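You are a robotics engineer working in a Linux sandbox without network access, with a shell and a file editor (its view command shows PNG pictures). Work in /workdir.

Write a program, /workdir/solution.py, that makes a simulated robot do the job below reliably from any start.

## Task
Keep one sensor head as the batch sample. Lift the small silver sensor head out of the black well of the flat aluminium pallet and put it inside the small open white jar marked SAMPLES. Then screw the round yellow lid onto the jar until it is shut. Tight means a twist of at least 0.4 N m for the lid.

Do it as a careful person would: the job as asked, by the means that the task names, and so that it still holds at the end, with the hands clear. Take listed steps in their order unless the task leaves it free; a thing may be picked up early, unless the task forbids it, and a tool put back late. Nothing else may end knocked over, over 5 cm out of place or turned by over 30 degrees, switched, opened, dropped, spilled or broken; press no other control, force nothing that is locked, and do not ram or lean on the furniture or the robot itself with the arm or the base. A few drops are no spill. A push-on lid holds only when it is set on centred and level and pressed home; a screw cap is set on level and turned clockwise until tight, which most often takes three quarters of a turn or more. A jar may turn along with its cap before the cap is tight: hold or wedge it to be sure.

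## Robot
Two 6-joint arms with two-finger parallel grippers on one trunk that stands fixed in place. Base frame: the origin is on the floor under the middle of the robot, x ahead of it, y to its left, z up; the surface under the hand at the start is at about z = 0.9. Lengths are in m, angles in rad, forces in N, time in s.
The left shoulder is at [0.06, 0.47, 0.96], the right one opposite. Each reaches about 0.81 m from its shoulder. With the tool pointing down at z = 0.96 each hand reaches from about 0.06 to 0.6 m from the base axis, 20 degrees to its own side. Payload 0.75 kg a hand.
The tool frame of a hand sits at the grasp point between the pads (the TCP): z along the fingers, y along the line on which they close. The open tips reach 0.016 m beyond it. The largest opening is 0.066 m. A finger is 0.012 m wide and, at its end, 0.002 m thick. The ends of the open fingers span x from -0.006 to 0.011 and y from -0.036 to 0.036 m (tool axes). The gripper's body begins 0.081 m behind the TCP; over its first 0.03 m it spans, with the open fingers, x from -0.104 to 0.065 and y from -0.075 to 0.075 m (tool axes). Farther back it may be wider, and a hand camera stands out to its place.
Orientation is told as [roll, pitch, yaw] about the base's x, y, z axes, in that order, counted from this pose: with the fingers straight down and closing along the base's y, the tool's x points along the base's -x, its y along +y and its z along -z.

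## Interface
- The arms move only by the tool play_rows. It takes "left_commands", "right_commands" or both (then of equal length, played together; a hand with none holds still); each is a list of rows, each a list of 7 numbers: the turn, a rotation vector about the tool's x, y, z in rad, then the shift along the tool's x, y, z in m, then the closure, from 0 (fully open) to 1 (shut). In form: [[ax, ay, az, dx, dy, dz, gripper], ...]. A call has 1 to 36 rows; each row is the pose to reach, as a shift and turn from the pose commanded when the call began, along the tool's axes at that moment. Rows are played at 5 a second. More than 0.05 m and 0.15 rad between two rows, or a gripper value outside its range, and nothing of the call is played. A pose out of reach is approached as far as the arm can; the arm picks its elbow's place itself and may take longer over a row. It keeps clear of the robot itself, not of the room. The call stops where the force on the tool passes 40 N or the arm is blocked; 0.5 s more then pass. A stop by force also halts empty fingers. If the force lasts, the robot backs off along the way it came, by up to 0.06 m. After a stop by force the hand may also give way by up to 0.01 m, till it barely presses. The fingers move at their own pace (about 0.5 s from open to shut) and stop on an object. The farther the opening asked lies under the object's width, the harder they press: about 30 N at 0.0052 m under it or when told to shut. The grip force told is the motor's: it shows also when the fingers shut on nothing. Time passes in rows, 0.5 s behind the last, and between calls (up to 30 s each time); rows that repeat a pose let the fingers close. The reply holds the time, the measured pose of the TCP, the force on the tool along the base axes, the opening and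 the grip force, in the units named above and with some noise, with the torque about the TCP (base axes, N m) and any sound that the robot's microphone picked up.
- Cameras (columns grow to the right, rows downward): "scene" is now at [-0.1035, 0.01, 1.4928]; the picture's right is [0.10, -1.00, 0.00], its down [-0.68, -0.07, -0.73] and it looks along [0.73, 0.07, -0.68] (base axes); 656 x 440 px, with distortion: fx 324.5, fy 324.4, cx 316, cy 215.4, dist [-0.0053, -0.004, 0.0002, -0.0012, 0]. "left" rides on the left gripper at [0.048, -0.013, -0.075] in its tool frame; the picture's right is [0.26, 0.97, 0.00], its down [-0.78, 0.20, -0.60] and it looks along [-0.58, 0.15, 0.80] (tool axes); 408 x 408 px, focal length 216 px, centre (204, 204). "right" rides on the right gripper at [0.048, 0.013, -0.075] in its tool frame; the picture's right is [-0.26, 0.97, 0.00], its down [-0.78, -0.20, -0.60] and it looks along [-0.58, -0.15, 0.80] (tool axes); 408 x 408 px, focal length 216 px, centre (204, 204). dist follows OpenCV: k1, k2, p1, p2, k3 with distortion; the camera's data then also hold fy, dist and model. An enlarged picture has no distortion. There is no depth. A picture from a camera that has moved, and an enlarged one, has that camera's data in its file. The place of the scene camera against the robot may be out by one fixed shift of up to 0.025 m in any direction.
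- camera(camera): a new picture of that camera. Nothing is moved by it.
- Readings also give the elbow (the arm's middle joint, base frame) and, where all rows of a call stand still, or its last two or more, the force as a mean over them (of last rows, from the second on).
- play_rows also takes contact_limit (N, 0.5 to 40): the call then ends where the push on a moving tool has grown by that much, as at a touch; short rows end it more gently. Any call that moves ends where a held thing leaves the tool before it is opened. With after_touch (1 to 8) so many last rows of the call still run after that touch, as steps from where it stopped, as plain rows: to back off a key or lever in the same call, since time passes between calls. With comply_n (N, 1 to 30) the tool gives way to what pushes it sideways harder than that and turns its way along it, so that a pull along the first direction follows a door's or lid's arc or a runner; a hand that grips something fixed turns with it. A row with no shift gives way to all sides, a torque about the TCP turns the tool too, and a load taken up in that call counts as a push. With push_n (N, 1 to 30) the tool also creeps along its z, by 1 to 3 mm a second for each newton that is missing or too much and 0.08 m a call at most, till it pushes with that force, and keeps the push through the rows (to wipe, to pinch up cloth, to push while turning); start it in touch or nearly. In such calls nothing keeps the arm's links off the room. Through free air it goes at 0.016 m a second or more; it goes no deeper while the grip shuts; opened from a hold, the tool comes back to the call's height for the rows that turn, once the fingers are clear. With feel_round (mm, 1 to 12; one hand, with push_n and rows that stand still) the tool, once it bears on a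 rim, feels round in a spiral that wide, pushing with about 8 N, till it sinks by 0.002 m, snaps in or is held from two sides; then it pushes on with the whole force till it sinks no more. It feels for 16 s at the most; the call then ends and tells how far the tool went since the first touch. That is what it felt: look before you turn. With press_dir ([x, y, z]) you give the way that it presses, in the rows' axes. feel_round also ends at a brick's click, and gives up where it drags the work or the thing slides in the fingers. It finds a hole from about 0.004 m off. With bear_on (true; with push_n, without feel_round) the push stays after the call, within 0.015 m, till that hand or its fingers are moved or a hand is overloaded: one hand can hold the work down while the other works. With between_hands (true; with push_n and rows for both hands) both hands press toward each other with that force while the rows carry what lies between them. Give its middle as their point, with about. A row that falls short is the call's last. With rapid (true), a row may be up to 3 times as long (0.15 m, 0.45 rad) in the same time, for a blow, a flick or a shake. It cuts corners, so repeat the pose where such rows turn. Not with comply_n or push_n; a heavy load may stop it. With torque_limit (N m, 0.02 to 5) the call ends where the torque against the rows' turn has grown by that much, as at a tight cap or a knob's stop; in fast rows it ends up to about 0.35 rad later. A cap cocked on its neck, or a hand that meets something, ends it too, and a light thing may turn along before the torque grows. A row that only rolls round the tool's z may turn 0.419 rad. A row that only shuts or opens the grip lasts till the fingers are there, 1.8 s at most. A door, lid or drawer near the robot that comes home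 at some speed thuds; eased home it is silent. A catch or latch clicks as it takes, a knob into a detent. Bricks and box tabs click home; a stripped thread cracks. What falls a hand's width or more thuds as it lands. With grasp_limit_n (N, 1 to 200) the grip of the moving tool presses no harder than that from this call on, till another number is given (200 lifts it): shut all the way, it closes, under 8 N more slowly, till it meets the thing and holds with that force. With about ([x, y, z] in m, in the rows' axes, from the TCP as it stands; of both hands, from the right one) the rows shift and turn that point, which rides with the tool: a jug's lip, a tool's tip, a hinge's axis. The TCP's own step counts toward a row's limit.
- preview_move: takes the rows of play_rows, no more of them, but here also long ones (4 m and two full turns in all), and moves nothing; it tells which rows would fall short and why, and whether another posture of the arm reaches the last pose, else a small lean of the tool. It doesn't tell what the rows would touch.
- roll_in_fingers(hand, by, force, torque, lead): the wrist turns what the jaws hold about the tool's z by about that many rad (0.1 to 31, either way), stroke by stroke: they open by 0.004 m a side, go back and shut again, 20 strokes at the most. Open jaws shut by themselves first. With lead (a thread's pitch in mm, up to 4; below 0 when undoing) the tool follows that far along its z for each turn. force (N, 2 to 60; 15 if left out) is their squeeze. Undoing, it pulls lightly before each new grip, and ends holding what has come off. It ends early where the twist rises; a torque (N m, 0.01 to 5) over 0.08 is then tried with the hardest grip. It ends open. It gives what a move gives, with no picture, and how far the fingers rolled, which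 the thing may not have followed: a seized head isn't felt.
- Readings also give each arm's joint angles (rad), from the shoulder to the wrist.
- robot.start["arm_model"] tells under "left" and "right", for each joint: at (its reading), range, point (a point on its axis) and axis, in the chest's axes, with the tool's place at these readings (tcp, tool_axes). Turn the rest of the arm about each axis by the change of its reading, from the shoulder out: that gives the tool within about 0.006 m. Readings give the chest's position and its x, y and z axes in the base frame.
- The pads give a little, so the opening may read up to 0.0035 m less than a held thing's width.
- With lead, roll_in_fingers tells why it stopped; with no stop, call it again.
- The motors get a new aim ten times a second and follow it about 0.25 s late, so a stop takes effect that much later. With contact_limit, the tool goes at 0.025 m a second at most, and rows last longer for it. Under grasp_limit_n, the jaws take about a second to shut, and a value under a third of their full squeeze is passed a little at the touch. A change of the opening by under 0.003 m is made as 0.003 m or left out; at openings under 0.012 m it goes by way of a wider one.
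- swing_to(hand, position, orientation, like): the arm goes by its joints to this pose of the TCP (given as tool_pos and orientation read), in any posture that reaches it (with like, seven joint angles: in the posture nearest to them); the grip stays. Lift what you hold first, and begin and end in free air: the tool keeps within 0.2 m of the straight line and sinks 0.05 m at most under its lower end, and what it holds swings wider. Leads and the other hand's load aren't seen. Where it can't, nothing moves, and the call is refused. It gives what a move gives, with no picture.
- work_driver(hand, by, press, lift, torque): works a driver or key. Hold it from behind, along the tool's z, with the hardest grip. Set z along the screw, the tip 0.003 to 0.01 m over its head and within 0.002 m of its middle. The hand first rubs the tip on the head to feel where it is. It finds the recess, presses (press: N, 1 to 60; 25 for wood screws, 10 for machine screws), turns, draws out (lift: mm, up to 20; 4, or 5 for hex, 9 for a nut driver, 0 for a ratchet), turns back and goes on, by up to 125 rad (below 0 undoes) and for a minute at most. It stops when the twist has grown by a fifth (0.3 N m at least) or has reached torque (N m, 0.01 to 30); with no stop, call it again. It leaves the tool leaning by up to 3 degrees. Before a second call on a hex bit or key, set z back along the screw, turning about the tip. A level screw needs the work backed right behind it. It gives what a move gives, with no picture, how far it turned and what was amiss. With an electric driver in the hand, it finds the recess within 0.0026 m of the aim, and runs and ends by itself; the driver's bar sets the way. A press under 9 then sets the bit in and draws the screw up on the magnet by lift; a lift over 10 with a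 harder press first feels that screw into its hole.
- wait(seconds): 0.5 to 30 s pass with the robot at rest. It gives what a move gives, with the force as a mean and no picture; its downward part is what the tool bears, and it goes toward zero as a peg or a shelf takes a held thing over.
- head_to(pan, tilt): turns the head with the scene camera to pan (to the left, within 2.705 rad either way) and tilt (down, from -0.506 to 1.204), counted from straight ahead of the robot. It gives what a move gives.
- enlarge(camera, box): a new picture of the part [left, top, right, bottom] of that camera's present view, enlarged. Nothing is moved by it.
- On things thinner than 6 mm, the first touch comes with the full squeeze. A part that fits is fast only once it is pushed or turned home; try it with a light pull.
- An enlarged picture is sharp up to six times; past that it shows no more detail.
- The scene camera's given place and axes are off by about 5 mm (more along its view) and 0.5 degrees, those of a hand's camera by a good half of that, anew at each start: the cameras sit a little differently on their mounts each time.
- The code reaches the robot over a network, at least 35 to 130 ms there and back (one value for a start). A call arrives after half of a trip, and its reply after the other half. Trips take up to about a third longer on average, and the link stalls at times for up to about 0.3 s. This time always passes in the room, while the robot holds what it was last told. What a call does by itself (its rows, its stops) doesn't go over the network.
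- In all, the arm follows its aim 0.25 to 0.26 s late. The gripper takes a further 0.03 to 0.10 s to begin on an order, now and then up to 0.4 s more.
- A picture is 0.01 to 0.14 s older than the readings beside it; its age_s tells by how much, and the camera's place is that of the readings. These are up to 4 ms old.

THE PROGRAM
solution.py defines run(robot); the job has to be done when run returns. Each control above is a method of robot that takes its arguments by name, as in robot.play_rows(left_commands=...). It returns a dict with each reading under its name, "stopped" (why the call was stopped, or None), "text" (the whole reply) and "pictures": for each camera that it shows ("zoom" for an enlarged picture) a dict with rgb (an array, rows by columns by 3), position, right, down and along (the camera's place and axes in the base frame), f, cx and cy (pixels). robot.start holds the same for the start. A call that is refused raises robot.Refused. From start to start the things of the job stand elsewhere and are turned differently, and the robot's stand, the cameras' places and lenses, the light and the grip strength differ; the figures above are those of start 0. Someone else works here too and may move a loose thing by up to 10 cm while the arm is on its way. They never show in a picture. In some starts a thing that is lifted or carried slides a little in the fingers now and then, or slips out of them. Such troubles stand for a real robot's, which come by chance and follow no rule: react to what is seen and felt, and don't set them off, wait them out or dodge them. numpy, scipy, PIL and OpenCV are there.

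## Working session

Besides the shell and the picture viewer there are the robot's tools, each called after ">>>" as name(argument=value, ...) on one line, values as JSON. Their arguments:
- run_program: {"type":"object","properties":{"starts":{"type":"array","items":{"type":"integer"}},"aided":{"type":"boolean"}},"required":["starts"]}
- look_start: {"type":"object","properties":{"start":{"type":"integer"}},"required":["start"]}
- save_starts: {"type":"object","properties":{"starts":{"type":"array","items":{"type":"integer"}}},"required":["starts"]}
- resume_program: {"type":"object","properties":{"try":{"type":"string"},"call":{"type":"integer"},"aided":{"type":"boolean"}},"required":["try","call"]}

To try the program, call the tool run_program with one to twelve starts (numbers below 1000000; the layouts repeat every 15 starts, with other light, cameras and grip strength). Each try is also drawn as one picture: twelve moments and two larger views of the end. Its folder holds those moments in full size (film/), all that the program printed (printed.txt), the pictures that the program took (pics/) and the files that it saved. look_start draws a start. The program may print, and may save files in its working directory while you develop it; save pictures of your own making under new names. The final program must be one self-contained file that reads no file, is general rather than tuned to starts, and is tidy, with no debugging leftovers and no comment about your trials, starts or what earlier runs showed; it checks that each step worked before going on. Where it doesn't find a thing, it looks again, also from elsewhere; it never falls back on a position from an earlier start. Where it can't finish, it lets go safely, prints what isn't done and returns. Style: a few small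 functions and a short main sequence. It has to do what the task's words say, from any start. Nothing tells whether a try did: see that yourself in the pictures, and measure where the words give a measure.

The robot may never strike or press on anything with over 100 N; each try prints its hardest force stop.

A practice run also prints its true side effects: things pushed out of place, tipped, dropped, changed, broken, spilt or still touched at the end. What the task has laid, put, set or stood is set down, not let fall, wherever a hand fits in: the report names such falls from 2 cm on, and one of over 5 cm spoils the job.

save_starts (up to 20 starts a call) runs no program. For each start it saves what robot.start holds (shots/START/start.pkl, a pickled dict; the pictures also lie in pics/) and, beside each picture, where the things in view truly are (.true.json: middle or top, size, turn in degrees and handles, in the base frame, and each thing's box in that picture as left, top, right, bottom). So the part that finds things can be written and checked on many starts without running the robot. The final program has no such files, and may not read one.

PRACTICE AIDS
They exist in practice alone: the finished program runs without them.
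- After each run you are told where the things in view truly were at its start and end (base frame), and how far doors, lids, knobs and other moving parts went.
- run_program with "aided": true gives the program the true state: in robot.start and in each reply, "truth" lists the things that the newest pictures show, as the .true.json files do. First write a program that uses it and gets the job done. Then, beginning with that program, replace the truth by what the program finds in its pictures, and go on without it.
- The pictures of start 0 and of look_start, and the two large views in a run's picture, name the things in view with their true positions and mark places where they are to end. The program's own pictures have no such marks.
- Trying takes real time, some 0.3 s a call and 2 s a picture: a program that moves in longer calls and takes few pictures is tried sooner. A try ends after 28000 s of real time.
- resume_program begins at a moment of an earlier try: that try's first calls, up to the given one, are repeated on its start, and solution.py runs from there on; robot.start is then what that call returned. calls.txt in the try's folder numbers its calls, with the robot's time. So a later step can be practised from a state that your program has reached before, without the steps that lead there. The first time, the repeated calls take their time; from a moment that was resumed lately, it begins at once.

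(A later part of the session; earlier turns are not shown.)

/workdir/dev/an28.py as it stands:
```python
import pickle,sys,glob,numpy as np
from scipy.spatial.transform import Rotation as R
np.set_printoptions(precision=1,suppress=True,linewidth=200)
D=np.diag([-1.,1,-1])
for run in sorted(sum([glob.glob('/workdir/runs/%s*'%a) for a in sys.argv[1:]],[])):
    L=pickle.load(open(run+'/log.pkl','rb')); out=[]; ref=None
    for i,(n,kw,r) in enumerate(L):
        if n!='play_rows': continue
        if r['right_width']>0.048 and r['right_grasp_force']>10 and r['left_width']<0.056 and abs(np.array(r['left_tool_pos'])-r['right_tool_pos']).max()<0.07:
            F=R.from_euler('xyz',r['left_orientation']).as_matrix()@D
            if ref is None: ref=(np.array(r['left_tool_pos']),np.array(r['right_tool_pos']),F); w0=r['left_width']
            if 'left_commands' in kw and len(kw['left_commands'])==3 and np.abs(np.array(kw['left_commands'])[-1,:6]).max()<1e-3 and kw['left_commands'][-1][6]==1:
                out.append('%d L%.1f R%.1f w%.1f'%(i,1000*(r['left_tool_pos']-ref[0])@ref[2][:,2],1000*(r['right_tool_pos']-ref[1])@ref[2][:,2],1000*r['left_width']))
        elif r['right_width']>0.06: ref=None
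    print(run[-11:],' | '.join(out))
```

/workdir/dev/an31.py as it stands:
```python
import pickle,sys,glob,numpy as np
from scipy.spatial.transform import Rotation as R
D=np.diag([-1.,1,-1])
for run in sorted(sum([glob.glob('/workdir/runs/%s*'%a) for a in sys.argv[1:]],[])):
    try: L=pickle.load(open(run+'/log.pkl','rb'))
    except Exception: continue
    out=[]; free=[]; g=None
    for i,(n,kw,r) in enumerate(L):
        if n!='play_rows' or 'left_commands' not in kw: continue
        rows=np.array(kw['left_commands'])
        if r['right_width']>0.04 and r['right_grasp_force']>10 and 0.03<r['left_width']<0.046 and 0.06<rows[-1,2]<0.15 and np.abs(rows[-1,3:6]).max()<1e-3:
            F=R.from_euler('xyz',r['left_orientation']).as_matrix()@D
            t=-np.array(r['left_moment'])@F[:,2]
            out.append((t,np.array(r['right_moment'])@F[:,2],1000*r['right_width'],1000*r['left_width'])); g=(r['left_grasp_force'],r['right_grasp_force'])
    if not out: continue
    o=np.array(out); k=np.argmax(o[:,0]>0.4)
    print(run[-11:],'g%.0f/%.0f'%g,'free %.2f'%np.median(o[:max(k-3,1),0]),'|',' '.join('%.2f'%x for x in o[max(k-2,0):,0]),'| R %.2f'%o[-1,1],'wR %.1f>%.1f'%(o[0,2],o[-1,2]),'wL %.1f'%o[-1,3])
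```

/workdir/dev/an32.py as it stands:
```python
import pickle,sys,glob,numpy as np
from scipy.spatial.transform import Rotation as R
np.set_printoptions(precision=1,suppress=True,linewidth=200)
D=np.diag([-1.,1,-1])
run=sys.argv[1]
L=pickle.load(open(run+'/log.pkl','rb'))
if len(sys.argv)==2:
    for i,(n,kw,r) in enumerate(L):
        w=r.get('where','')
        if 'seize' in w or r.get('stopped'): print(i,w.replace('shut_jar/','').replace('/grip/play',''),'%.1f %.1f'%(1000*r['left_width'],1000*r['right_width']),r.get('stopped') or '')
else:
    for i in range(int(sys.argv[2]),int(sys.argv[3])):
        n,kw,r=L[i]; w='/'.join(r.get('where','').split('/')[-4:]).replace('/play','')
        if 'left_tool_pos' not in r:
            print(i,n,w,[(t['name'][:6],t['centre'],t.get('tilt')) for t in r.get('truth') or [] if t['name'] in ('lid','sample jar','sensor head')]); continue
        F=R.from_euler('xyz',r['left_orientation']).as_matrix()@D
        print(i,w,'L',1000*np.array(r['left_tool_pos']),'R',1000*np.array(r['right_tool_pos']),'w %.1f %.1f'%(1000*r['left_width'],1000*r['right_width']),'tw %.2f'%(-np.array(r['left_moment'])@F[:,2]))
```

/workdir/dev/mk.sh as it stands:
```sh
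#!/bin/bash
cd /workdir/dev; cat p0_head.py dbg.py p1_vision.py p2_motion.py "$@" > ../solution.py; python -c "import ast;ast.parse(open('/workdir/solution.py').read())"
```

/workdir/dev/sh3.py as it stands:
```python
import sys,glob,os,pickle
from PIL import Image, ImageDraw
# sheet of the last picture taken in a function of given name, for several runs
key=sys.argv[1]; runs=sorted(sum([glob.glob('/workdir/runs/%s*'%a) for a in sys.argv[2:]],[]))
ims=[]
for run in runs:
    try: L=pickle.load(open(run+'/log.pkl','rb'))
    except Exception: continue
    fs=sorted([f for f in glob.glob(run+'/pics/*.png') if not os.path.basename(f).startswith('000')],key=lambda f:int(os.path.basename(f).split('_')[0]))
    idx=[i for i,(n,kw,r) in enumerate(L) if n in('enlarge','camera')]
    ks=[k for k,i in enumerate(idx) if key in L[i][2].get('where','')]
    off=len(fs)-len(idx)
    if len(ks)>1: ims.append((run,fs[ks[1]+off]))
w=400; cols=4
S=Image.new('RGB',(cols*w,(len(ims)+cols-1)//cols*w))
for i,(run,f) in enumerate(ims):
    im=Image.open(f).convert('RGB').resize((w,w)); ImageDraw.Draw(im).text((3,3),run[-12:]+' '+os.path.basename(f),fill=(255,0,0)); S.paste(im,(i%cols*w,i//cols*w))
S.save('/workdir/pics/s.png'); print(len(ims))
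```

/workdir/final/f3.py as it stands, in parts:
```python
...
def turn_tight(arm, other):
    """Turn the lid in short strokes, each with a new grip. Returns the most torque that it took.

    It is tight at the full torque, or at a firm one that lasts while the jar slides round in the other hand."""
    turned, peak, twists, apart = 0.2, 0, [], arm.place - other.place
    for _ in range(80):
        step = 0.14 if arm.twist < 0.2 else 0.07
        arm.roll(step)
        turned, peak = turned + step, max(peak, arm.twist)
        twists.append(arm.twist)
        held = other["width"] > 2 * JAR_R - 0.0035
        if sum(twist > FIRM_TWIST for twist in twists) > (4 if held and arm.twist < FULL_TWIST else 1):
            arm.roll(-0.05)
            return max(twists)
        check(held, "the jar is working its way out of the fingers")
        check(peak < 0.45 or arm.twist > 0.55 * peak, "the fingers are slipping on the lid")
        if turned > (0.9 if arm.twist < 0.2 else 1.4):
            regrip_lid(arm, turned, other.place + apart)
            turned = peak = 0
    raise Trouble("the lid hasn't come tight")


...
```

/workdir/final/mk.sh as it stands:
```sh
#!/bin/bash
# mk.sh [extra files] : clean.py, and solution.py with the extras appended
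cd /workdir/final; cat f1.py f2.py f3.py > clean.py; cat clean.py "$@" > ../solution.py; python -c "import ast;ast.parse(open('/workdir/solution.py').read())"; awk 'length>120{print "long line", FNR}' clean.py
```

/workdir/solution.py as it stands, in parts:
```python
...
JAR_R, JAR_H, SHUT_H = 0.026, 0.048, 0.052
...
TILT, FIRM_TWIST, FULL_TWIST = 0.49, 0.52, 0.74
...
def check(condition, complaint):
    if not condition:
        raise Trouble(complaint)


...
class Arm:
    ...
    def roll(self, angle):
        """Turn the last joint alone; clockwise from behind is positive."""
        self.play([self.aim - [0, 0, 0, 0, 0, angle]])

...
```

>>> run_program(starts=[109,90,500,501,502,503,504,505], aided=true)

```text
start 109: the program ran to its end; ended at 344 s after 280 calls; force stops 0; side effects: none; picture: runs/042_start109/film.png
truly, at the start (base frame, m): sensor head middle [0.52, -0.14, 0.921], turned -90.0 degrees; sample jar middle [0.389, 0.06, 0.924], turned -153.0 degrees; lid middle [0.46, 0.1, 0.906], turned -90.0 degrees; conveyor pallet middle [0.52, -0.14, 0.912], turned -90.0 degrees; red emergency stop button middle [0.598, 0.245, 0.965], slid to 0.0 (shut 0.0, open 0.006); blue reset button middle [0.603, 0.325, 0.95], slid to -0.0 (shut 0.0, open 0.003); top right drawer middle [0.477, -0.068, 0.748], slid to 0.0 (shut 0.0, open 0.36); main switch middle [0.657, 0.235, 0.954], turned to 90.0 degrees (shut 0.0, open 90.0)
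truly, at the end (base frame, m): sample jar middle [0.363, 0.01, 0.924], turned 152.0 degrees; black camera button middle [0.603, 0.375, 0.95], slid to -0.0 (shut 0.0, open 0.003); blue reset button middle [0.603, 0.325, 0.95], slid to -0.0 (shut 0.0, open 0.003); red emergency stop button middle [0.598, 0.245, 0.965], slid to 0.0 (shut 0.0, open 0.006); white gauge button middle [0.603, 0.425, 0.95], slid to -0.0 (shut 0.0, open 0.003); green glue button middle [0.603, 0.475, 0.95], slid to -0.0 (shut 0.0, open 0.003); lid middle [0.363, 0.01, 0.946], turned 26.0 degrees; conveyor pallet middle [0.52, -0.14, 0.912], turned -90.0 degrees; transfer switch middle [0.657, 0.355, 0.954], turned to 0.0 degrees (shut 0.0, open 70.0); glue dose dial middle [0.657, 0.415, 0.954], turned to 55.0 degrees (shut 0.0, open 110.0); conveyor switch middle [0.657, 0.295, 0.954], turned to 0.0 degrees (shut 0.0, open 70.0); shuttle switch middle [0.657, 0.475, 0.954], turned to 0.0 degrees (shut 0.0, open 70.0); main switch middle [0.657, 0.235, 0.954], turned to 90.0 degrees (shut 0.0, open 90.0)
truly, parts that move: red emergency stop button slides from 0 (shut) to 6 (open) mm: 0 at the start, 0 to 0 on the way, 0 at the end; blue reset button slides from 0 (shut) to 3 (open) mm: -0 at the start, -0 to -0 on the way, -0 at the end; top right drawer slides from 0 (shut) to 360 (open) mm: 0 at the start, 0 to 0 on the way, 0 at the end; main switch turns from 0 (shut) to 90 (open) degrees: 90 at the start, 90 to 90 on the way, 90 at the end; black camera button slides from 0 (shut) to 3 (open) mm: -0 at the start, -0 to -0 on the way, -0 at the end; white gauge button slides from 0 (shut) to 3 (open) mm: -0 at the start, -0 to -0 on the way, -0 at the end; green glue button slides from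 0 (shut) to 3 (open) mm: -0 at the start, -0 to -0 on the way, -0 at the end; transfer switch turns from 0 (shut) to 70 (open) degrees: 0 at the start, 0 to 0 on the way, 0 at the end
The lid is tight at a wrist torque of 0.86 N m.
Done: the sensor head is in the shut jar.

start 90: the program ran to its end; ended at 304 s after 253 calls; force stops 0; side effects: none; picture: runs/042_start90/film.png
truly, at the start (base frame, m): sensor head middle [0.47, -0.09, 0.921], turned -90.0 degrees; sample jar middle [0.406, 0.063, 0.924], turned -39.0 degrees; lid middle [0.41, 0.15, 0.906], turned -90.0 degrees; conveyor pallet middle [0.47, -0.09, 0.912], turned -90.0 degrees; red emergency stop button middle [0.548, 0.295, 0.965], slid to 0.0 (shut 0.0, open 0.006); main switch middle [0.607, 0.285, 0.954], turned to 90.0 degrees (shut 0.0, open 90.0); blue reset button middle [0.553, 0.375, 0.95], slid to -0.0 (shut 0.0, open 0.003); conveyor switch middle [0.607, 0.345, 0.954], turned to 0.0 degrees (shut 0.0, open 70.0); black camera button middle [0.553, 0.425, 0.95], slid to -0.0 (shut 0.0, open 0.003); top right drawer middle [0.427, -0.018, 0.748], slid to 0.0 (shut 0.0, open 0.36); transfer switch middle [0.607, 0.405, 0.954], turned to 0.0 degrees (shut 0.0, open 70.0); cure time dial middle [0.72, 0.13, 1.019], turned to 0.0 degrees (shut 0.0, open 110.0); white gauge button middle [0.553, 0.475, 0.95], slid to -0.0 (shut 0.0, open 0.003); purple start button middle [0.72, 0.04, 1.015], slid to -0.0 (shut 0.0, open 0.003)
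truly, at the end (base frame, m): sample jar middle [0.412, 0.059, 0.924], turned -58.0 degrees; red emergency stop button middle [0.548, 0.295, 0.965], slid to 0.0 (shut 0.0, open 0.006); blue reset button middle [0.553, 0.375, 0.95], slid to -0.0 (shut 0.0, open 0.003); black camera button middle [0.553, 0.425, 0.95], slid to -0.0 (shut 0.0, open 0.003); white gauge button middle [0.553, 0.475, 0.95], slid to -0.0 (shut 0.0, open 0.003); conveyor switch middle [0.607, 0.345, 0.954], turned to 0.0 degrees (shut 0.0, open 70.0); lid middle [0.412, 0.059, 0.946], turned 30.0 degrees; transfer switch middle [0.607, 0.405, 0.954], turned to 0.0 degrees (shut 0.0, open 70.0); main switch middle [0.607, 0.285, 0.954], turned to 90.0 degrees (shut 0.0, open 90.0); glue dose dial middle [0.607, 0.465, 0.954], turned to 55.0 degrees (shut 0.0, open 110.0); shuttle switch middle [0.607, 0.525, 0.954], turned to 0.0 degrees (shut 0.0, open 70.0); conveyor pallet middle [0.47, -0.09, 0.912], turned -90.0 degrees
truly, parts that move: red emergency stop button slides from 0 (shut) to 6 (open) mm: 0 at the start, 0 to 0 on the way, 0 at the end; main switch turns from 0 (shut) to 90 (open) degrees: 90 at the start, 90 to 90 on the way, 90 at the end; blue reset button slides from 0 (shut) to 3 (open) mm: -0 at the start, -0 to -0 on the way, -0 at the end; conveyor switch turns from 0 (shut) to 70 (open) degrees: 0 at the start, 0 to 0 on the way, 0 at the end; black camera button slides from 0 (shut) to 3 (open) mm: -0 at the start, -0 to -0 on the way, -0 at the end; top right drawer slides from 0 (shut) to 360 (open) mm: 0 at the start, 0 to 0 on the way, 0 at the end; transfer switch turns from 0 (shut) to 70 (open) degrees: 0 at the start, 0 to 0 on the way, 0 at the end; cure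 time dial turns from 0 (shut) to 110 (open) degrees: 0 at the start, 0 to 0 on the way, 0 at the end
The lid is tight at a wrist torque of 0.85 N m.
Done: the sensor head is in the shut jar.

start 500: the program ran to its end; ended at 272 s after 214 calls; force stops 0; side effects: none; picture: runs/042_start500/film.png
truly, at the start (base frame, m): sensor head middle [0.47, -0.09, 0.921], turned -90.0 degrees; sample jar middle [0.334, 0.095, 0.924], turned -176.0 degrees; lid middle [0.41, 0.15, 0.906], turned -90.0 degrees; conveyor pallet middle [0.47, -0.09, 0.912], turned -90.0 degrees; red emergency stop button middle [0.548, 0.295, 0.965], slid to 0.0 (shut 0.0, open 0.006); blue reset button middle [0.553, 0.375, 0.95], slid to -0.0 (shut 0.0, open 0.003); main switch middle [0.607, 0.285, 0.954], turned to 90.0 degrees (shut 0.0, open 90.0); conveyor switch middle [0.607, 0.345, 0.954], turned to 0.0 degrees (shut 0.0, open 70.0); black camera button middle [0.553, 0.425, 0.95], slid to -0.0 (shut 0.0, open 0.003); top right drawer middle [0.427, -0.018, 0.748], slid to 0.0 (shut 0.0, open 0.36); transfer switch middle [0.607, 0.405, 0.954], turned to 0.0 degrees (shut 0.0, open 70.0); white gauge button middle [0.553, 0.475, 0.95], slid to -0.0 (shut 0.0, open 0.003); cure time dial middle [0.72, 0.13, 1.019], turned to 0.0 degrees (shut 0.0, open 110.0); glue dose dial middle [0.607, 0.465, 0.954], turned to 55.0 degrees (shut 0.0, open 110.0)
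truly, at the end (base frame, m): sample jar middle [0.339, 0.099, 0.924], turned 40.0 degrees; red emergency stop button middle [0.548, 0.295, 0.965], slid to 0.0 (shut 0.0, open 0.006); lid middle [0.339, 0.099, 0.946], turned -66.0 degrees; blue reset button middle [0.553, 0.375, 0.95], slid to -0.0 (shut 0.0, open 0.003); black camera button middle [0.553, 0.425, 0.95], slid to -0.0 (shut 0.0, open 0.003); white gauge button middle [0.553, 0.475, 0.95], slid to -0.0 (shut 0.0, open 0.003); conveyor switch middle [0.607, 0.345, 0.954], turned to 0.0 degrees (shut 0.0, open 70.0); transfer switch middle [0.607, 0.405, 0.954], turned to 0.0 degrees (shut 0.0, open 70.0); main switch middle [0.607, 0.285, 0.954], turned to 90.0 degrees (shut 0.0, open 90.0); glue dose dial middle [0.607, 0.465, 0.954], turned to 55.0 degrees (shut 0.0, open 110.0); shuttle switch middle [0.607, 0.525, 0.954], turned to 0.0 degrees (shut 0.0, open 70.0); conveyor pallet middle [0.47, -0.09, 0.912], turned -90.0 degrees
truly, parts that move: red emergency stop button slides from 0 (shut) to 6 (open) mm: 0 at the start, 0 to 0 on the way, 0 at the end; blue reset button slides from 0 (shut) to 3 (open) mm: -0 at the start, -0 to -0 on the way, -0 at the end; main switch turns from 0 (shut) to 90 (open) degrees: 90 at the start, 90 to 90 on the way, 90 at the end; conveyor switch turns from 0 (shut) to 70 (open) degrees: 0 at the start, 0 to 0 on the way, 0 at the end; black camera button slides from 0 (shut) to 3 (open) mm: -0 at the start, -0 to -0 on the way, -0 at the end; top right drawer slides from 0 (shut) to 360 (open) mm: 0 at the start, 0 to 0 on the way, 0 at the end; transfer switch turns from 0 (shut) to 70 (open) degrees: 0 at the start, 0 to 0 on the way, 0 at the end; white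 gauge button slides from 0 (shut) to 3 (open) mm: -0 at the start, -0 to -0 on the way, -0 at the end
The lid is tight at a wrist torque of 0.83 N m.
Done: the sensor head is in the shut jar.

start 501: the program ran to its end; ended at 317 s after 264 calls; force stops 0; side effects: none; picture: runs/042_start501/film.png
truly, at the start (base frame, m): sensor head middle [0.47, -0.19, 0.921], turned -90.0 degrees; sample jar middle [0.322, -0.095, 0.924], turned 30.0 degrees; lid middle [0.41, 0.05, 0.906], turned -90.0 degrees; conveyor pallet middle [0.47, -0.19, 0.912], turned -90.0 degrees; red emergency stop button middle [0.548, 0.195, 0.965], slid to 0.0 (shut 0.0, open 0.006); blue reset button middle [0.553, 0.275, 0.95], slid to -0.0 (shut 0.0, open 0.003); main switch middle [0.607, 0.185, 0.954], turned to 90.0 degrees (shut 0.0, open 90.0); conveyor switch middle [0.607, 0.245, 0.954], turned to 0.0 degrees (shut 0.0, open 70.0); black camera button middle [0.553, 0.325, 0.95], slid to -0.0 (shut 0.0, open 0.003); transfer switch middle [0.607, 0.305, 0.954], turned to 0.0 degrees (shut 0.0, open 70.0); top right drawer middle [0.427, -0.118, 0.748], slid to 0.0 (shut 0.0, open 0.36); white gauge button middle [0.553, 0.375, 0.95], slid to -0.0 (shut 0.0, open 0.003)
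truly, at the end (base frame, m): sample jar middle [0.316, -0.086, 0.924], turned 3.0 degrees; white gauge button middle [0.553, 0.375, 0.95], slid to -0.0 (shut 0.0, open 0.003); black camera button middle [0.553, 0.325, 0.95], slid to -0.0 (shut 0.0, open 0.003); green glue button middle [0.553, 0.425, 0.95], slid to -0.0 (shut 0.0, open 0.003); lid middle [0.316, -0.086, 0.946], turned 56.0 degrees; conveyor pallet middle [0.47, -0.19, 0.912], turned -90.0 degrees; blue reset button middle [0.553, 0.275, 0.95], slid to -0.0 (shut 0.0, open 0.003); red emergency stop button middle [0.548, 0.195, 0.965], slid to 0.0 (shut 0.0, open 0.006); glue dose dial middle [0.607, 0.365, 0.954], turned to 55.0 degrees (shut 0.0, open 110.0); shuttle switch middle [0.607, 0.425, 0.954], turned to 0.0 degrees (shut 0.0, open 70.0); transfer switch middle [0.607, 0.305, 0.954], turned to 0.0 degrees (shut 0.0, open 70.0); conveyor switch middle [0.607, 0.245, 0.954], turned to 0.0 degrees (shut 0.0, open 70.0); main switch middle [0.607, 0.185, 0.954], turned to 90.0 degrees (shut 0.0, open 90.0); purge cup middle [0.55, 0.61, 0.915], turned -90.0 degrees
truly, parts that move: red emergency stop button slides from 0 (shut) to 6 (open) mm: 0 at the start, 0 to 0 on the way, 0 at the end; blue reset button slides from 0 (shut) to 3 (open) mm: -0 at the start, -0 to -0 on the way, -0 at the end; main switch turns from 0 (shut) to 90 (open) degrees: 90 at the start, 90 to 90 on the way, 90 at the end; conveyor switch turns from 0 (shut) to 70 (open) degrees: 0 at the start, 0 to 0 on the way, 0 at the end; black camera button slides from 0 (shut) to 3 (open) mm: -0 at the start, -0 to -0 on the way, -0 at the end; transfer switch turns from 0 (shut) to 70 (open) degrees: 0 at the start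, 0 to 0 on the way, 0 at the end; top right drawer slides from 0 (shut) to 360 (open) mm: 0 at the start, 0 to 0 on the way, 0 at the end; white gauge button slides from 0 (shut) to 3 (open) mm: -0 at the start, -0 to -0 on the way, -0 at the end
The lid is tight at a wrist torque of 0.91 N m.
Done: the sensor head is in the shut jar.

start 502: the program ran to its end; ended at 266 s after 208 calls; force stops 0; side effects: none; picture: runs/042_start502/film.png
truly, at the start (base frame, m): sensor head middle [0.47, -0.09, 0.921], turned -90.0 degrees; sample jar middle [0.329, 0.076, 0.924], turned 95.0 degrees; lid middle [0.41, 0.15, 0.906], turned -90.0 degrees; conveyor pallet middle [0.47, -0.09, 0.912], turned -90.0 degrees; red emergency stop button middle [0.548, 0.295, 0.965], slid to 0.0 (shut 0.0, open 0.006); blue reset button middle [0.553, 0.375, 0.95], slid to -0.0 (shut 0.0, open 0.003); main switch middle [0.607, 0.285, 0.954], turned to 90.0 degrees (shut 0.0, open 90.0); black camera button middle [0.553, 0.425, 0.95], slid to -0.0 (shut 0.0, open 0.003); conveyor switch middle [0.607, 0.345, 0.954], turned to 0.0 degrees (shut 0.0, open 70.0); top right drawer middle [0.427, -0.018, 0.748], slid to 0.0 (shut 0.0, open 0.36); transfer switch middle [0.607, 0.405, 0.954], turned to 0.0 degrees (shut 0.0, open 70.0)
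truly, at the end (base frame, m): sample jar middle [0.327, 0.082, 0.924], turned 64.0 degrees; red emergency stop button middle [0.548, 0.295, 0.965], slid to 0.0 (shut 0.0, open 0.006); blue reset button middle [0.553, 0.375, 0.95], slid to -0.0 (shut 0.0, open 0.003); lid middle [0.327, 0.082, 0.946], turned 36.0 degrees; black camera button middle [0.553, 0.425, 0.95], slid to -0.0 (shut 0.0, open 0.003); white gauge button middle [0.553, 0.475, 0.95], slid to -0.0 (shut 0.0, open 0.003); conveyor switch middle [0.607, 0.345, 0.954], turned to 0.0 degrees (shut 0.0, open 70.0); transfer switch middle [0.607, 0.405, 0.954], turned to 0.0 degrees (shut 0.0, open 70.0); main switch middle [0.607, 0.285, 0.954], turned to 90.0 degrees (shut 0.0, open 90.0); glue dose dial middle [0.607, 0.465, 0.954], turned to 55.0 degrees (shut 0.0, open 110.0); conveyor pallet middle [0.47, -0.09, 0.912], turned -90.0 degrees
truly, parts that move: red emergency stop button slides from 0 (shut) to 6 (open) mm: 0 at the start, 0 to 0 on the way, 0 at the end; blue reset button slides from 0 (shut) to 3 (open) mm: -0 at the start, -0 to -0 on the way, -0 at the end; main switch turns from 0 (shut) to 90 (open) degrees: 90 at the start, 90 to 90 on the way, 90 at the end; black camera button slides from 0 (shut) to 3 (open) mm: -0 at the start, -0 to -0 on the way, -0 at the end; conveyor switch turns from 0 (shut) to 70 (open) degrees: 0 at the start, 0 to 0 on the way, 0 at the end; top right drawer slides from 0 (shut) to 360 (open) mm: 0 at the start, 0 to 0 on the way, 0 at the end; transfer switch turns from 0 (shut) to 70 (open) degrees: 0 at the start, 0 to 0 on the way, 0 at the end; green glue button slides from 0 (shut) to 3 (open) mm: -0 at the start, -0 to -0 on the way, -0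 at the end
Setback: the sensor head isn't where it was
The lid is tight at a wrist torque of 0.78 N m.
Done: the sensor head is in the shut jar.

start 503: the program ran to its end; ended at 360 s after 290 calls; force stops 0; side effects: none; picture: runs/042_start503/film.png
truly, at the start (base frame, m): sensor head middle [0.47, -0.14, 0.921], turned -90.0 degrees; sample jar middle [0.317, 0.001, 0.924], turned 21.0 degrees; lid middle [0.41, 0.1, 0.906], turned -90.0 degrees; conveyor pallet middle [0.47, -0.14, 0.912], turned -90.0 degrees; red emergency stop button middle [0.548, 0.245, 0.965], slid to 0.0 (shut 0.0, open 0.006); main switch middle [0.607, 0.235, 0.954], turned to 90.0 degrees (shut 0.0, open 90.0); blue reset button middle [0.553, 0.325, 0.95], slid to -0.0 (shut 0.0, open 0.003); top right drawer middle [0.427, -0.068, 0.748], slid to 0.0 (shut 0.0, open 0.36); conveyor switch middle [0.607, 0.295, 0.954], turned to 0.0 degrees (shut 0.0, open 70.0); black camera button middle [0.553, 0.375, 0.95], slid to -0.0 (shut 0.0, open 0.003)
truly, at the end (base frame, m): sample jar middle [0.352, 0.092, 0.924], turned -24.0 degrees; black camera button middle [0.553, 0.375, 0.95], slid to -0.0 (shut 0.0, open 0.003); blue reset button middle [0.553, 0.325, 0.95], slid to -0.0 (shut 0.0, open 0.003); lid middle [0.352, 0.092, 0.946], turned 58.0 degrees; white gauge button middle [0.553, 0.425, 0.95], slid to -0.0 (shut 0.0, open 0.003); red emergency stop button middle [0.548, 0.245, 0.965], slid to 0.0 (shut 0.0, open 0.006); green glue button middle [0.553, 0.475, 0.95], slid to -0.0 (shut 0.0, open 0.003); transfer switch middle [0.607, 0.355, 0.954], turned to 0.0 degrees (shut 0.0, open 70.0); glue dose dial middle [0.607, 0.415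, 0.954], turned to 55.0 degrees (shut 0.0, open 110.0); conveyor switch middle [0.607, 0.295, 0.954], turned to 0.0 degrees (shut 0.0, open 70.0); conveyor pallet middle [0.47, -0.14, 0.912], turned -90.0 degrees; shuttle switch middle [0.607, 0.475, 0.954], turned to 0.0 degrees (shut 0.0, open 70.0); main switch middle [0.607, 0.235, 0.954], turned to 90.0 degrees (shut 0.0, open 90.0)
truly, parts that move: red emergency stop button slides from 0 (shut) to 6 (open) mm: 0 at the start, 0 to 0 on the way, 0 at the end; main switch turns from 0 (shut) to 90 (open) degrees: 90 at the start, 90 to 90 on the way, 90 at the end; blue reset button slides from 0 (shut) to 3 (open) mm: -0 at the start, -0 to -0 on the way, -0 at the end; top right drawer slides from 0 (shut) to 360 (open) mm: 0 at the start, 0 to 0 on the way, 0 at the end; conveyor switch turns from 0 (shut) to 70 (open) degrees: 0 at the start, 0 to 0 on the way, 0 at the end; black camera button slides from 0 (shut) to 3 (open) mm: -0 at the start, -0 to -0 on the way, -0 at the end; white gauge button slides from 0 (shut) to 3 (open) mm: -0 at the start, -0 to -0 on the way, -0 at the end; green glue button slides from 0 (shut) to 3 (open) mm: -0 at the start, -0 to -0 on the way, -0 at the end
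Setback: the jar isn't where it was
Setback: the fingers are slipping on the lid
The lid is tight at a wrist torque of 0.76 N m.
Done: the sensor head is in the shut jar.

start 504: the program ran to its end; ended at 342 s after 300 calls; force stops 0; side effects: none; picture: runs/042_start504/film.png
truly, at the start (base frame, m): sensor head middle [0.47, -0.19, 0.921], turned -90.0 degrees; sample jar middle [0.317, -0.012, 0.924], turned -70.0 degrees; lid middle [0.41, 0.05, 0.906], turned -90.0 degrees; conveyor pallet middle [0.47, -0.19, 0.912], turned -90.0 degrees; red emergency stop button middle [0.548, 0.195, 0.965], slid to 0.0 (shut 0.0, open 0.006); blue reset button middle [0.553, 0.275, 0.95], slid to -0.0 (shut 0.0, open 0.003); main switch middle [0.607, 0.185, 0.954], turned to 90.0 degrees (shut 0.0, open 90.0); top right drawer middle [0.427, -0.118, 0.748], slid to 0.0 (shut 0.0, open 0.36); conveyor switch middle [0.607, 0.245, 0.954], turned to 0.0 degrees (shut 0.0, open 70.0); black camera button middle [0.553, 0.325, 0.95], slid to -0.0 (shut 0.0, open 0.003); transfer switch middle [0.607, 0.305, 0.954], turned to 0.0 degrees (shut 0.0, open 70.0); white gauge button middle [0.553, 0.375, 0.95], slid to -0.0 (shut 0.0, open 0.003)
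truly, at the end (base frame, m): sample jar middle [0.32, -0.021, 0.924], turned -91.0 degrees; white gauge button middle [0.553, 0.375, 0.95], slid to -0.0 (shut 0.0, open 0.003); black camera button middle [0.553, 0.325, 0.95], slid to -0.0 (shut 0.0, open 0.003); green glue button middle [0.553, 0.425, 0.95], slid to -0.0 (shut 0.0, open 0.003); blue reset button middle [0.553, 0.275, 0.95], slid to -0.0 (shut 0.0, open 0.003); red emergency stop button middle [0.548, 0.195, 0.965], slid to 0.0 (shut 0.0, open 0.006); conveyor pallet middle [0.47, -0.19, 0.912], turned -90.0 degrees; glue dose dial middle [0.607, 0.365, 0.954], turned to 55.0 degrees (shut 0.0, open 110.0); transfer switch middle [0.607, 0.305, 0.954], turned to 0.0 degrees (shut 0.0, open 70.0); shuttle switch middle [0.607, 0.425, 0.954], turned to 0.0 degrees (shut 0.0, open 70.0); conveyor switch middle [0.607, 0.245, 0.954], turned to 0.0 degrees (shut 0.0, open 70.0); lid middle [0.32, -0.021, 0.946], turned 75.0 degrees; main switch middle [0.607, 0.185, 0.954], turned to 90.0 degrees (shut 0.0, open 90.0); purge cup middle [0.55, 0.61, 0.915], turned -90.0 degrees
truly, parts that move: red emergency stop button slides from 0 (shut) to 6 (open) mm: 0 at the start, 0 to 0 on the way, 0 at the end; blue reset button slides from 0 (shut) to 3 (open) mm: -0 at the start, -0 to -0 on the way, -0 at the end; main switch turns from 0 (shut) to 90 (open) degrees: 90 at the start, 90 to 90 on the way, 90 at the end; top right drawer slides from 0 (shut) to 360 (open) mm: 0 at the start, 0 to 0 on the way, 0 at the end; conveyor switch turns from 0 (shut) to 70 (open) degrees: 0 at the start, 0 to 0 on the way, 0 at the end; black camera button slides from 0 (shut) to 3 (open) mm: -0 at the start, -0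 to -0 on the way, -0 at the end; transfer switch turns from 0 (shut) to 70 (open) degrees: 0 at the start, 0 to 0 on the way, 0 at the end; white gauge button slides from 0 (shut) to 3 (open) mm: -0 at the start, -0 to -0 on the way, -0 at the end
Setback: the lid doesn't go onto the neck
The lid is tight at a wrist torque of 0.76 N m.
Done: the sensor head is in the shut jar.

start 505: the program ran to its end; ended at 250 s after 202 calls; force stops 0; side effects: none; picture: runs/042_start505/film.png
truly, at the start (base frame, m): sensor head middle [0.52, -0.09, 0.921], turned -90.0 degrees; sample jar middle [0.408, 0.067, 0.924], turned -173.0 degrees; lid middle [0.46, 0.15, 0.906], turned -90.0 degrees; conveyor pallet middle [0.52, -0.09, 0.912], turned -90.0 degrees; red emergency stop button middle [0.598, 0.295, 0.965], slid to 0.0 (shut 0.0, open 0.006); top right drawer middle [0.477, -0.018, 0.748], slid to 0.0 (shut 0.0, open 0.36)
truly, at the end (base frame, m): sample jar middle [0.413, 0.079, 0.924], turned 122.0 degrees; lid middle [0.413, 0.079, 0.946], turned -4.0 degrees; red emergency stop button middle [0.598, 0.295, 0.965], slid to 0.0 (shut 0.0, open 0.006); blue reset button middle [0.603, 0.375, 0.95], slid to -0.0 (shut 0.0, open 0.003); black camera button middle [0.603, 0.425, 0.95], slid to -0.0 (shut 0.0, open 0.003); white gauge button middle [0.603, 0.475, 0.95], slid to -0.0 (shut 0.0, open 0.003); conveyor switch middle [0.657, 0.345, 0.954], turned to 0.0 degrees (shut 0.0, open 70.0); transfer switch middle [0.657, 0.405, 0.954], turned to 0.0 degrees (shut 0.0, open 70.0); main switch middle [0.657, 0.285, 0.954], turned to 90.0 degrees (shut 0.0, open 90.0); glue dose dial middle [0.657, 0.465, 0.954], turned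 to 55.0 degrees (shut 0.0, open 110.0); conveyor pallet middle [0.52, -0.09, 0.912], turned -90.0 degrees
truly, parts that move: red emergency stop button slides from 0 (shut) to 6 (open) mm: 0 at the start, 0 to 0 on the way, 0 at the end; top right drawer slides from 0 (shut) to 360 (open) mm: 0 at the start, 0 to 0 on the way, 0 at the end; white gauge button slides from 0 (shut) to 3 (open) mm: -0 at the start, -0 to -0 on the way, -0 at the end; conveyor switch turns from 0 (shut) to 70 (open) degrees: 0 at the start, 0 to 0 on the way, 0 at the end; transfer switch turns from 0 (shut) to 70 (open) degrees: 0 at the start, 0 to 0 on the way, 0 at the end; main switch turns from 0 (shut) to 90 (open) degrees: 90 at the start, 90 to 90 on the way, 90 at the end; glue dose dial turns from 0 (shut) to 110 (open) degrees: 55 at the start, 55 to 55 on the way, 55 at the end; blue reset button slides from 0 (shut) to 3 (open) mm: -0 at the start, -0 to -0 on the way, -0 at the end
The lid is tight at a wrist torque of 0.79 N m.
Done: the sensor head is in the shut jar.
```

```bash
cd /workdir; python dev/an28.py 042; python dev/an31.py 042; python dev/an32.py runs/042_start503; python dev/sh3.py hold_tilted 042
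```

```text
42_start109 217 L-0.0 R0.2 w42.8 | 227 L-0.2 R-0.2 w42.8
42_start500 164 L-0.5 R-0.6 w42.6 | 174 L0.1 R-0.7 w42.6 | 184 L0.3 R-0.2 w42.7
42_start501 195 L-0.9 R-0.9 w42.5 | 205 L-0.9 R-1.4 w42.5
42_start502 179 L-1.0 R-0.4 w42.3
42_start503 173 L0.3 R0.1 w42.5
42_start504 245 L-0.6 R-1.0 w42.4
42_start505 165 L-1.0 R-1.0 w42.3 | 175 L-1.3 R-0.4 w42.6
042_start90 203 L0.1 R-1.4 w42.7
42_start109 g26/26 free 0.11 | 0.26 0.32 0.40 0.68 0.66 0.86 | R 0.47 wR 50.0>49.6 wL 42.8
42_start500 g33/30 free 0.07 | 0.29 0.39 0.46 0.55 0.62 0.69 0.83 | R 0.56 wR 50.2>49.3 wL 42.7
42_start501 g33/33 free 0.15 | 0.04 0.20 0.55 0.64 0.65 0.91 | R 0.65 wR 49.6>49.6 wL 42.5
42_start502 g33/33 free 0.15 | 0.32 0.33 0.46 0.65 0.69 0.78 | R 0.53 wR 49.6>49.6 wL 42.3
42_start503 g24/23 free 0.09 | 0.36 0.39 0.53 0.63 0.65 0.60 0.32 0.56 0.65 0.76 | R 0.62 wR 50.7>49.2 wL 42.5
42_start504 g33/33 free 0.08 | 0.26 0.30 0.49 0.63 0.66 0.76 | R 0.47 wR 50.0>50.0 wL 42.4
42_start505 g33/29 free 0.12 | 0.20 0.25 0.40 0.36 0.38 0.51 0.64 0.72 0.79 | R 0.62 wR 50.4>49.3 wL 42.6
042_start90 g32/32 free 0.21 | 0.08 0.12 0.51 0.53 0.60 0.74 0.85 | R 0.53 wR 49.4>49.2 wL 42.5
48 fill_jar/take_head/seize 65.9 11.8 
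97 start_lid/take_lid/take/seize 42.5 65.5 
152 tighten_lid/take/seize 42.5 65.5 
165 tighten_lid/hold_tilted_jar/seize 42.5 50.7 
173 tighten_lid/turn_tight/regrip_lid/seize 42.5 50.3 
216 start_lid/take/seize 42.9 65.9 
255 tighten_lid/take/seize 42.5 65.9 
271 tighten_lid/hold_tilted_jar/seize 42.5 50.0 
8
```

View /workdir/pics/s.png

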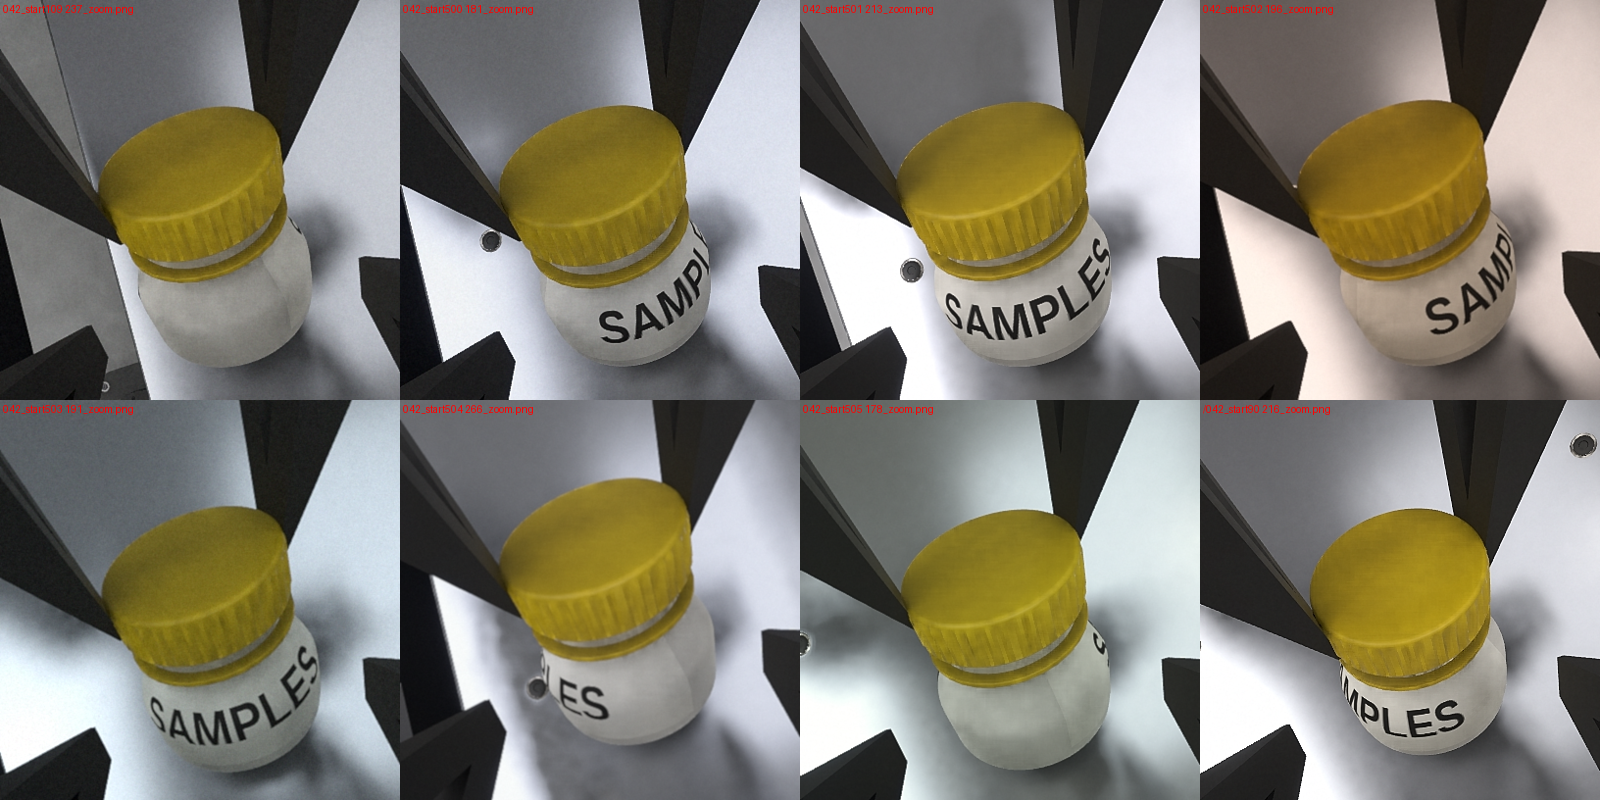

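```bash
cd /workdir/final; python - <<'E'
s=open('f3.py').read()
old=s[s.index('        held = other["width"]'):s.index("        if turned > (0.9")]
new='''        slipping = other["width"] < 2 * JAR_R - 0.0035 or peak > 0.45 and arm.twist < 0.55 * peak
        if sum(twist > FIRM_TWIST for twist in twists) >= (2 if arm.twist > FULL_TWIST else 3 if slipping else 5):
            arm.roll(-0.05)
            return max(twists)
        check(not slipping, "the jar or its lid is slipping in the fingers")
'''
s=s.replace(old,new)
s=s.replace("It is tight at the full torque, or at a firm one that lasts while the jar slides round in the other hand.","It is tight at the full torque, or at a firm one that lasts till a hand slides round on it.")
open('f3.py','w').write(s)
E
./mk.sh; sed -n '/^def regrip_lid/,/^def shut_jar/p' ../solution.py; wc ../solution.py; tail -5 ../solution.py
```

```text
def regrip_lid(arm, back, place):
    """Open, turn back, and grip the lid again with the tool about as deep as this place."""
    arm.grip(0.054)
    arm.roll(-back)
    if abs((place - arm.place) @ arm.facing[:, 2]) > 0.0025:
        arm.adjust(place, 0.0015)
        arm.rest()
    arm.seize("shut jar", 2 * LID_R)


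def turn_tight(arm, other):
    """Turn the lid in short strokes, each with a new grip. Returns the most torque that it took.

    It is tight at the full torque, or at a firm one that lasts till a hand slides round on it."""
    turned, peak, twists, apart = 0.2, 0, [], arm.place - other.place
    for _ in range(80):
        step = 0.14 if arm.twist < 0.2 else 0.07
        arm.roll(step)
        turned, peak = turned + step, max(peak, arm.twist)
        twists.append(arm.twist)
        slipping = other["width"] < 2 * JAR_R - 0.0035 or peak > 0.45 and arm.twist < 0.55 * peak
        if sum(twist > FIRM_TWIST for twist in twists) >= (2 if arm.twist > FULL_TWIST else 3 if slipping else 5):
            arm.roll(-0.05)
            return max(twists)
        check(not slipping, "the jar or its lid is slipping in the fingers")
        if turned > (0.9 if arm.twist < 0.2 else 1.4):
            regrip_lid(arm, turned, other.place + apart)
            turned = peak = 0
    raise Trouble("the lid hasn't come tight")


def tighten_lid(cell):
    """The hands don't both fit round the upright jar, so one tilts it by the lid for the other to hold."""
    left, right = cell.arms
    fetch(cell, left, "shut jar")
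    facing = right.leaning(cell.tops["shut jar"], 0.7)
    toward = unit(facing[:, 2] * [1, 1, 0])
    upright, tilt = attitude(np.arctan2(-toward[1], -toward[0]) + 0.3), rot(TILT * np.cross(UP, toward))
    top = cell.take(left, "shut jar", upright, AXIS_PINCH, 0.0062, 2 * LID_R)
    start, axis = left.place, tilt @ UP
    tilted = top - SHUT_H * UP + (JAR_R * np.sin(TILT) + 0.002) * UP + SHUT_H * axis
    try:
        left.move(start + 0.004 * UP, upright, step=0.005)
        left.settle(tilted + tilt @ (start - top), tilt @ upright, within=0.002)
        left.rest()
        hold_tilted_jar(right, tilted + (right.table - left.table) * UP, axis, facing)
        print(f"The lid is tight at a wrist torque of {turn_tight(left, right):.2f} N m.")
        cell.done.add(shut_jar)
    finally:
        if np.linalg.norm(right.place - tilted) < 0.1:
            right.grip(OPENING)
            right.move(right.place - 0.08 * facing[:, 2], facing, step=0.015)
        right.park()
        left.set_down(start, tilt.T @ left.facing)


def shut_jar(cell):
 1121  6886 53246 ../solution.py
        except (Trouble, robot.Refused) as trouble:
            print("Setback:", trouble)
    cell.withdraw()
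    amiss = [complaint for step, complaint in STEPS.items() if step not in cell.done]
    print("Not done: " + "; ".join(amiss) + "." if amiss else "Done: the sensor head is in the shut jar.")
```

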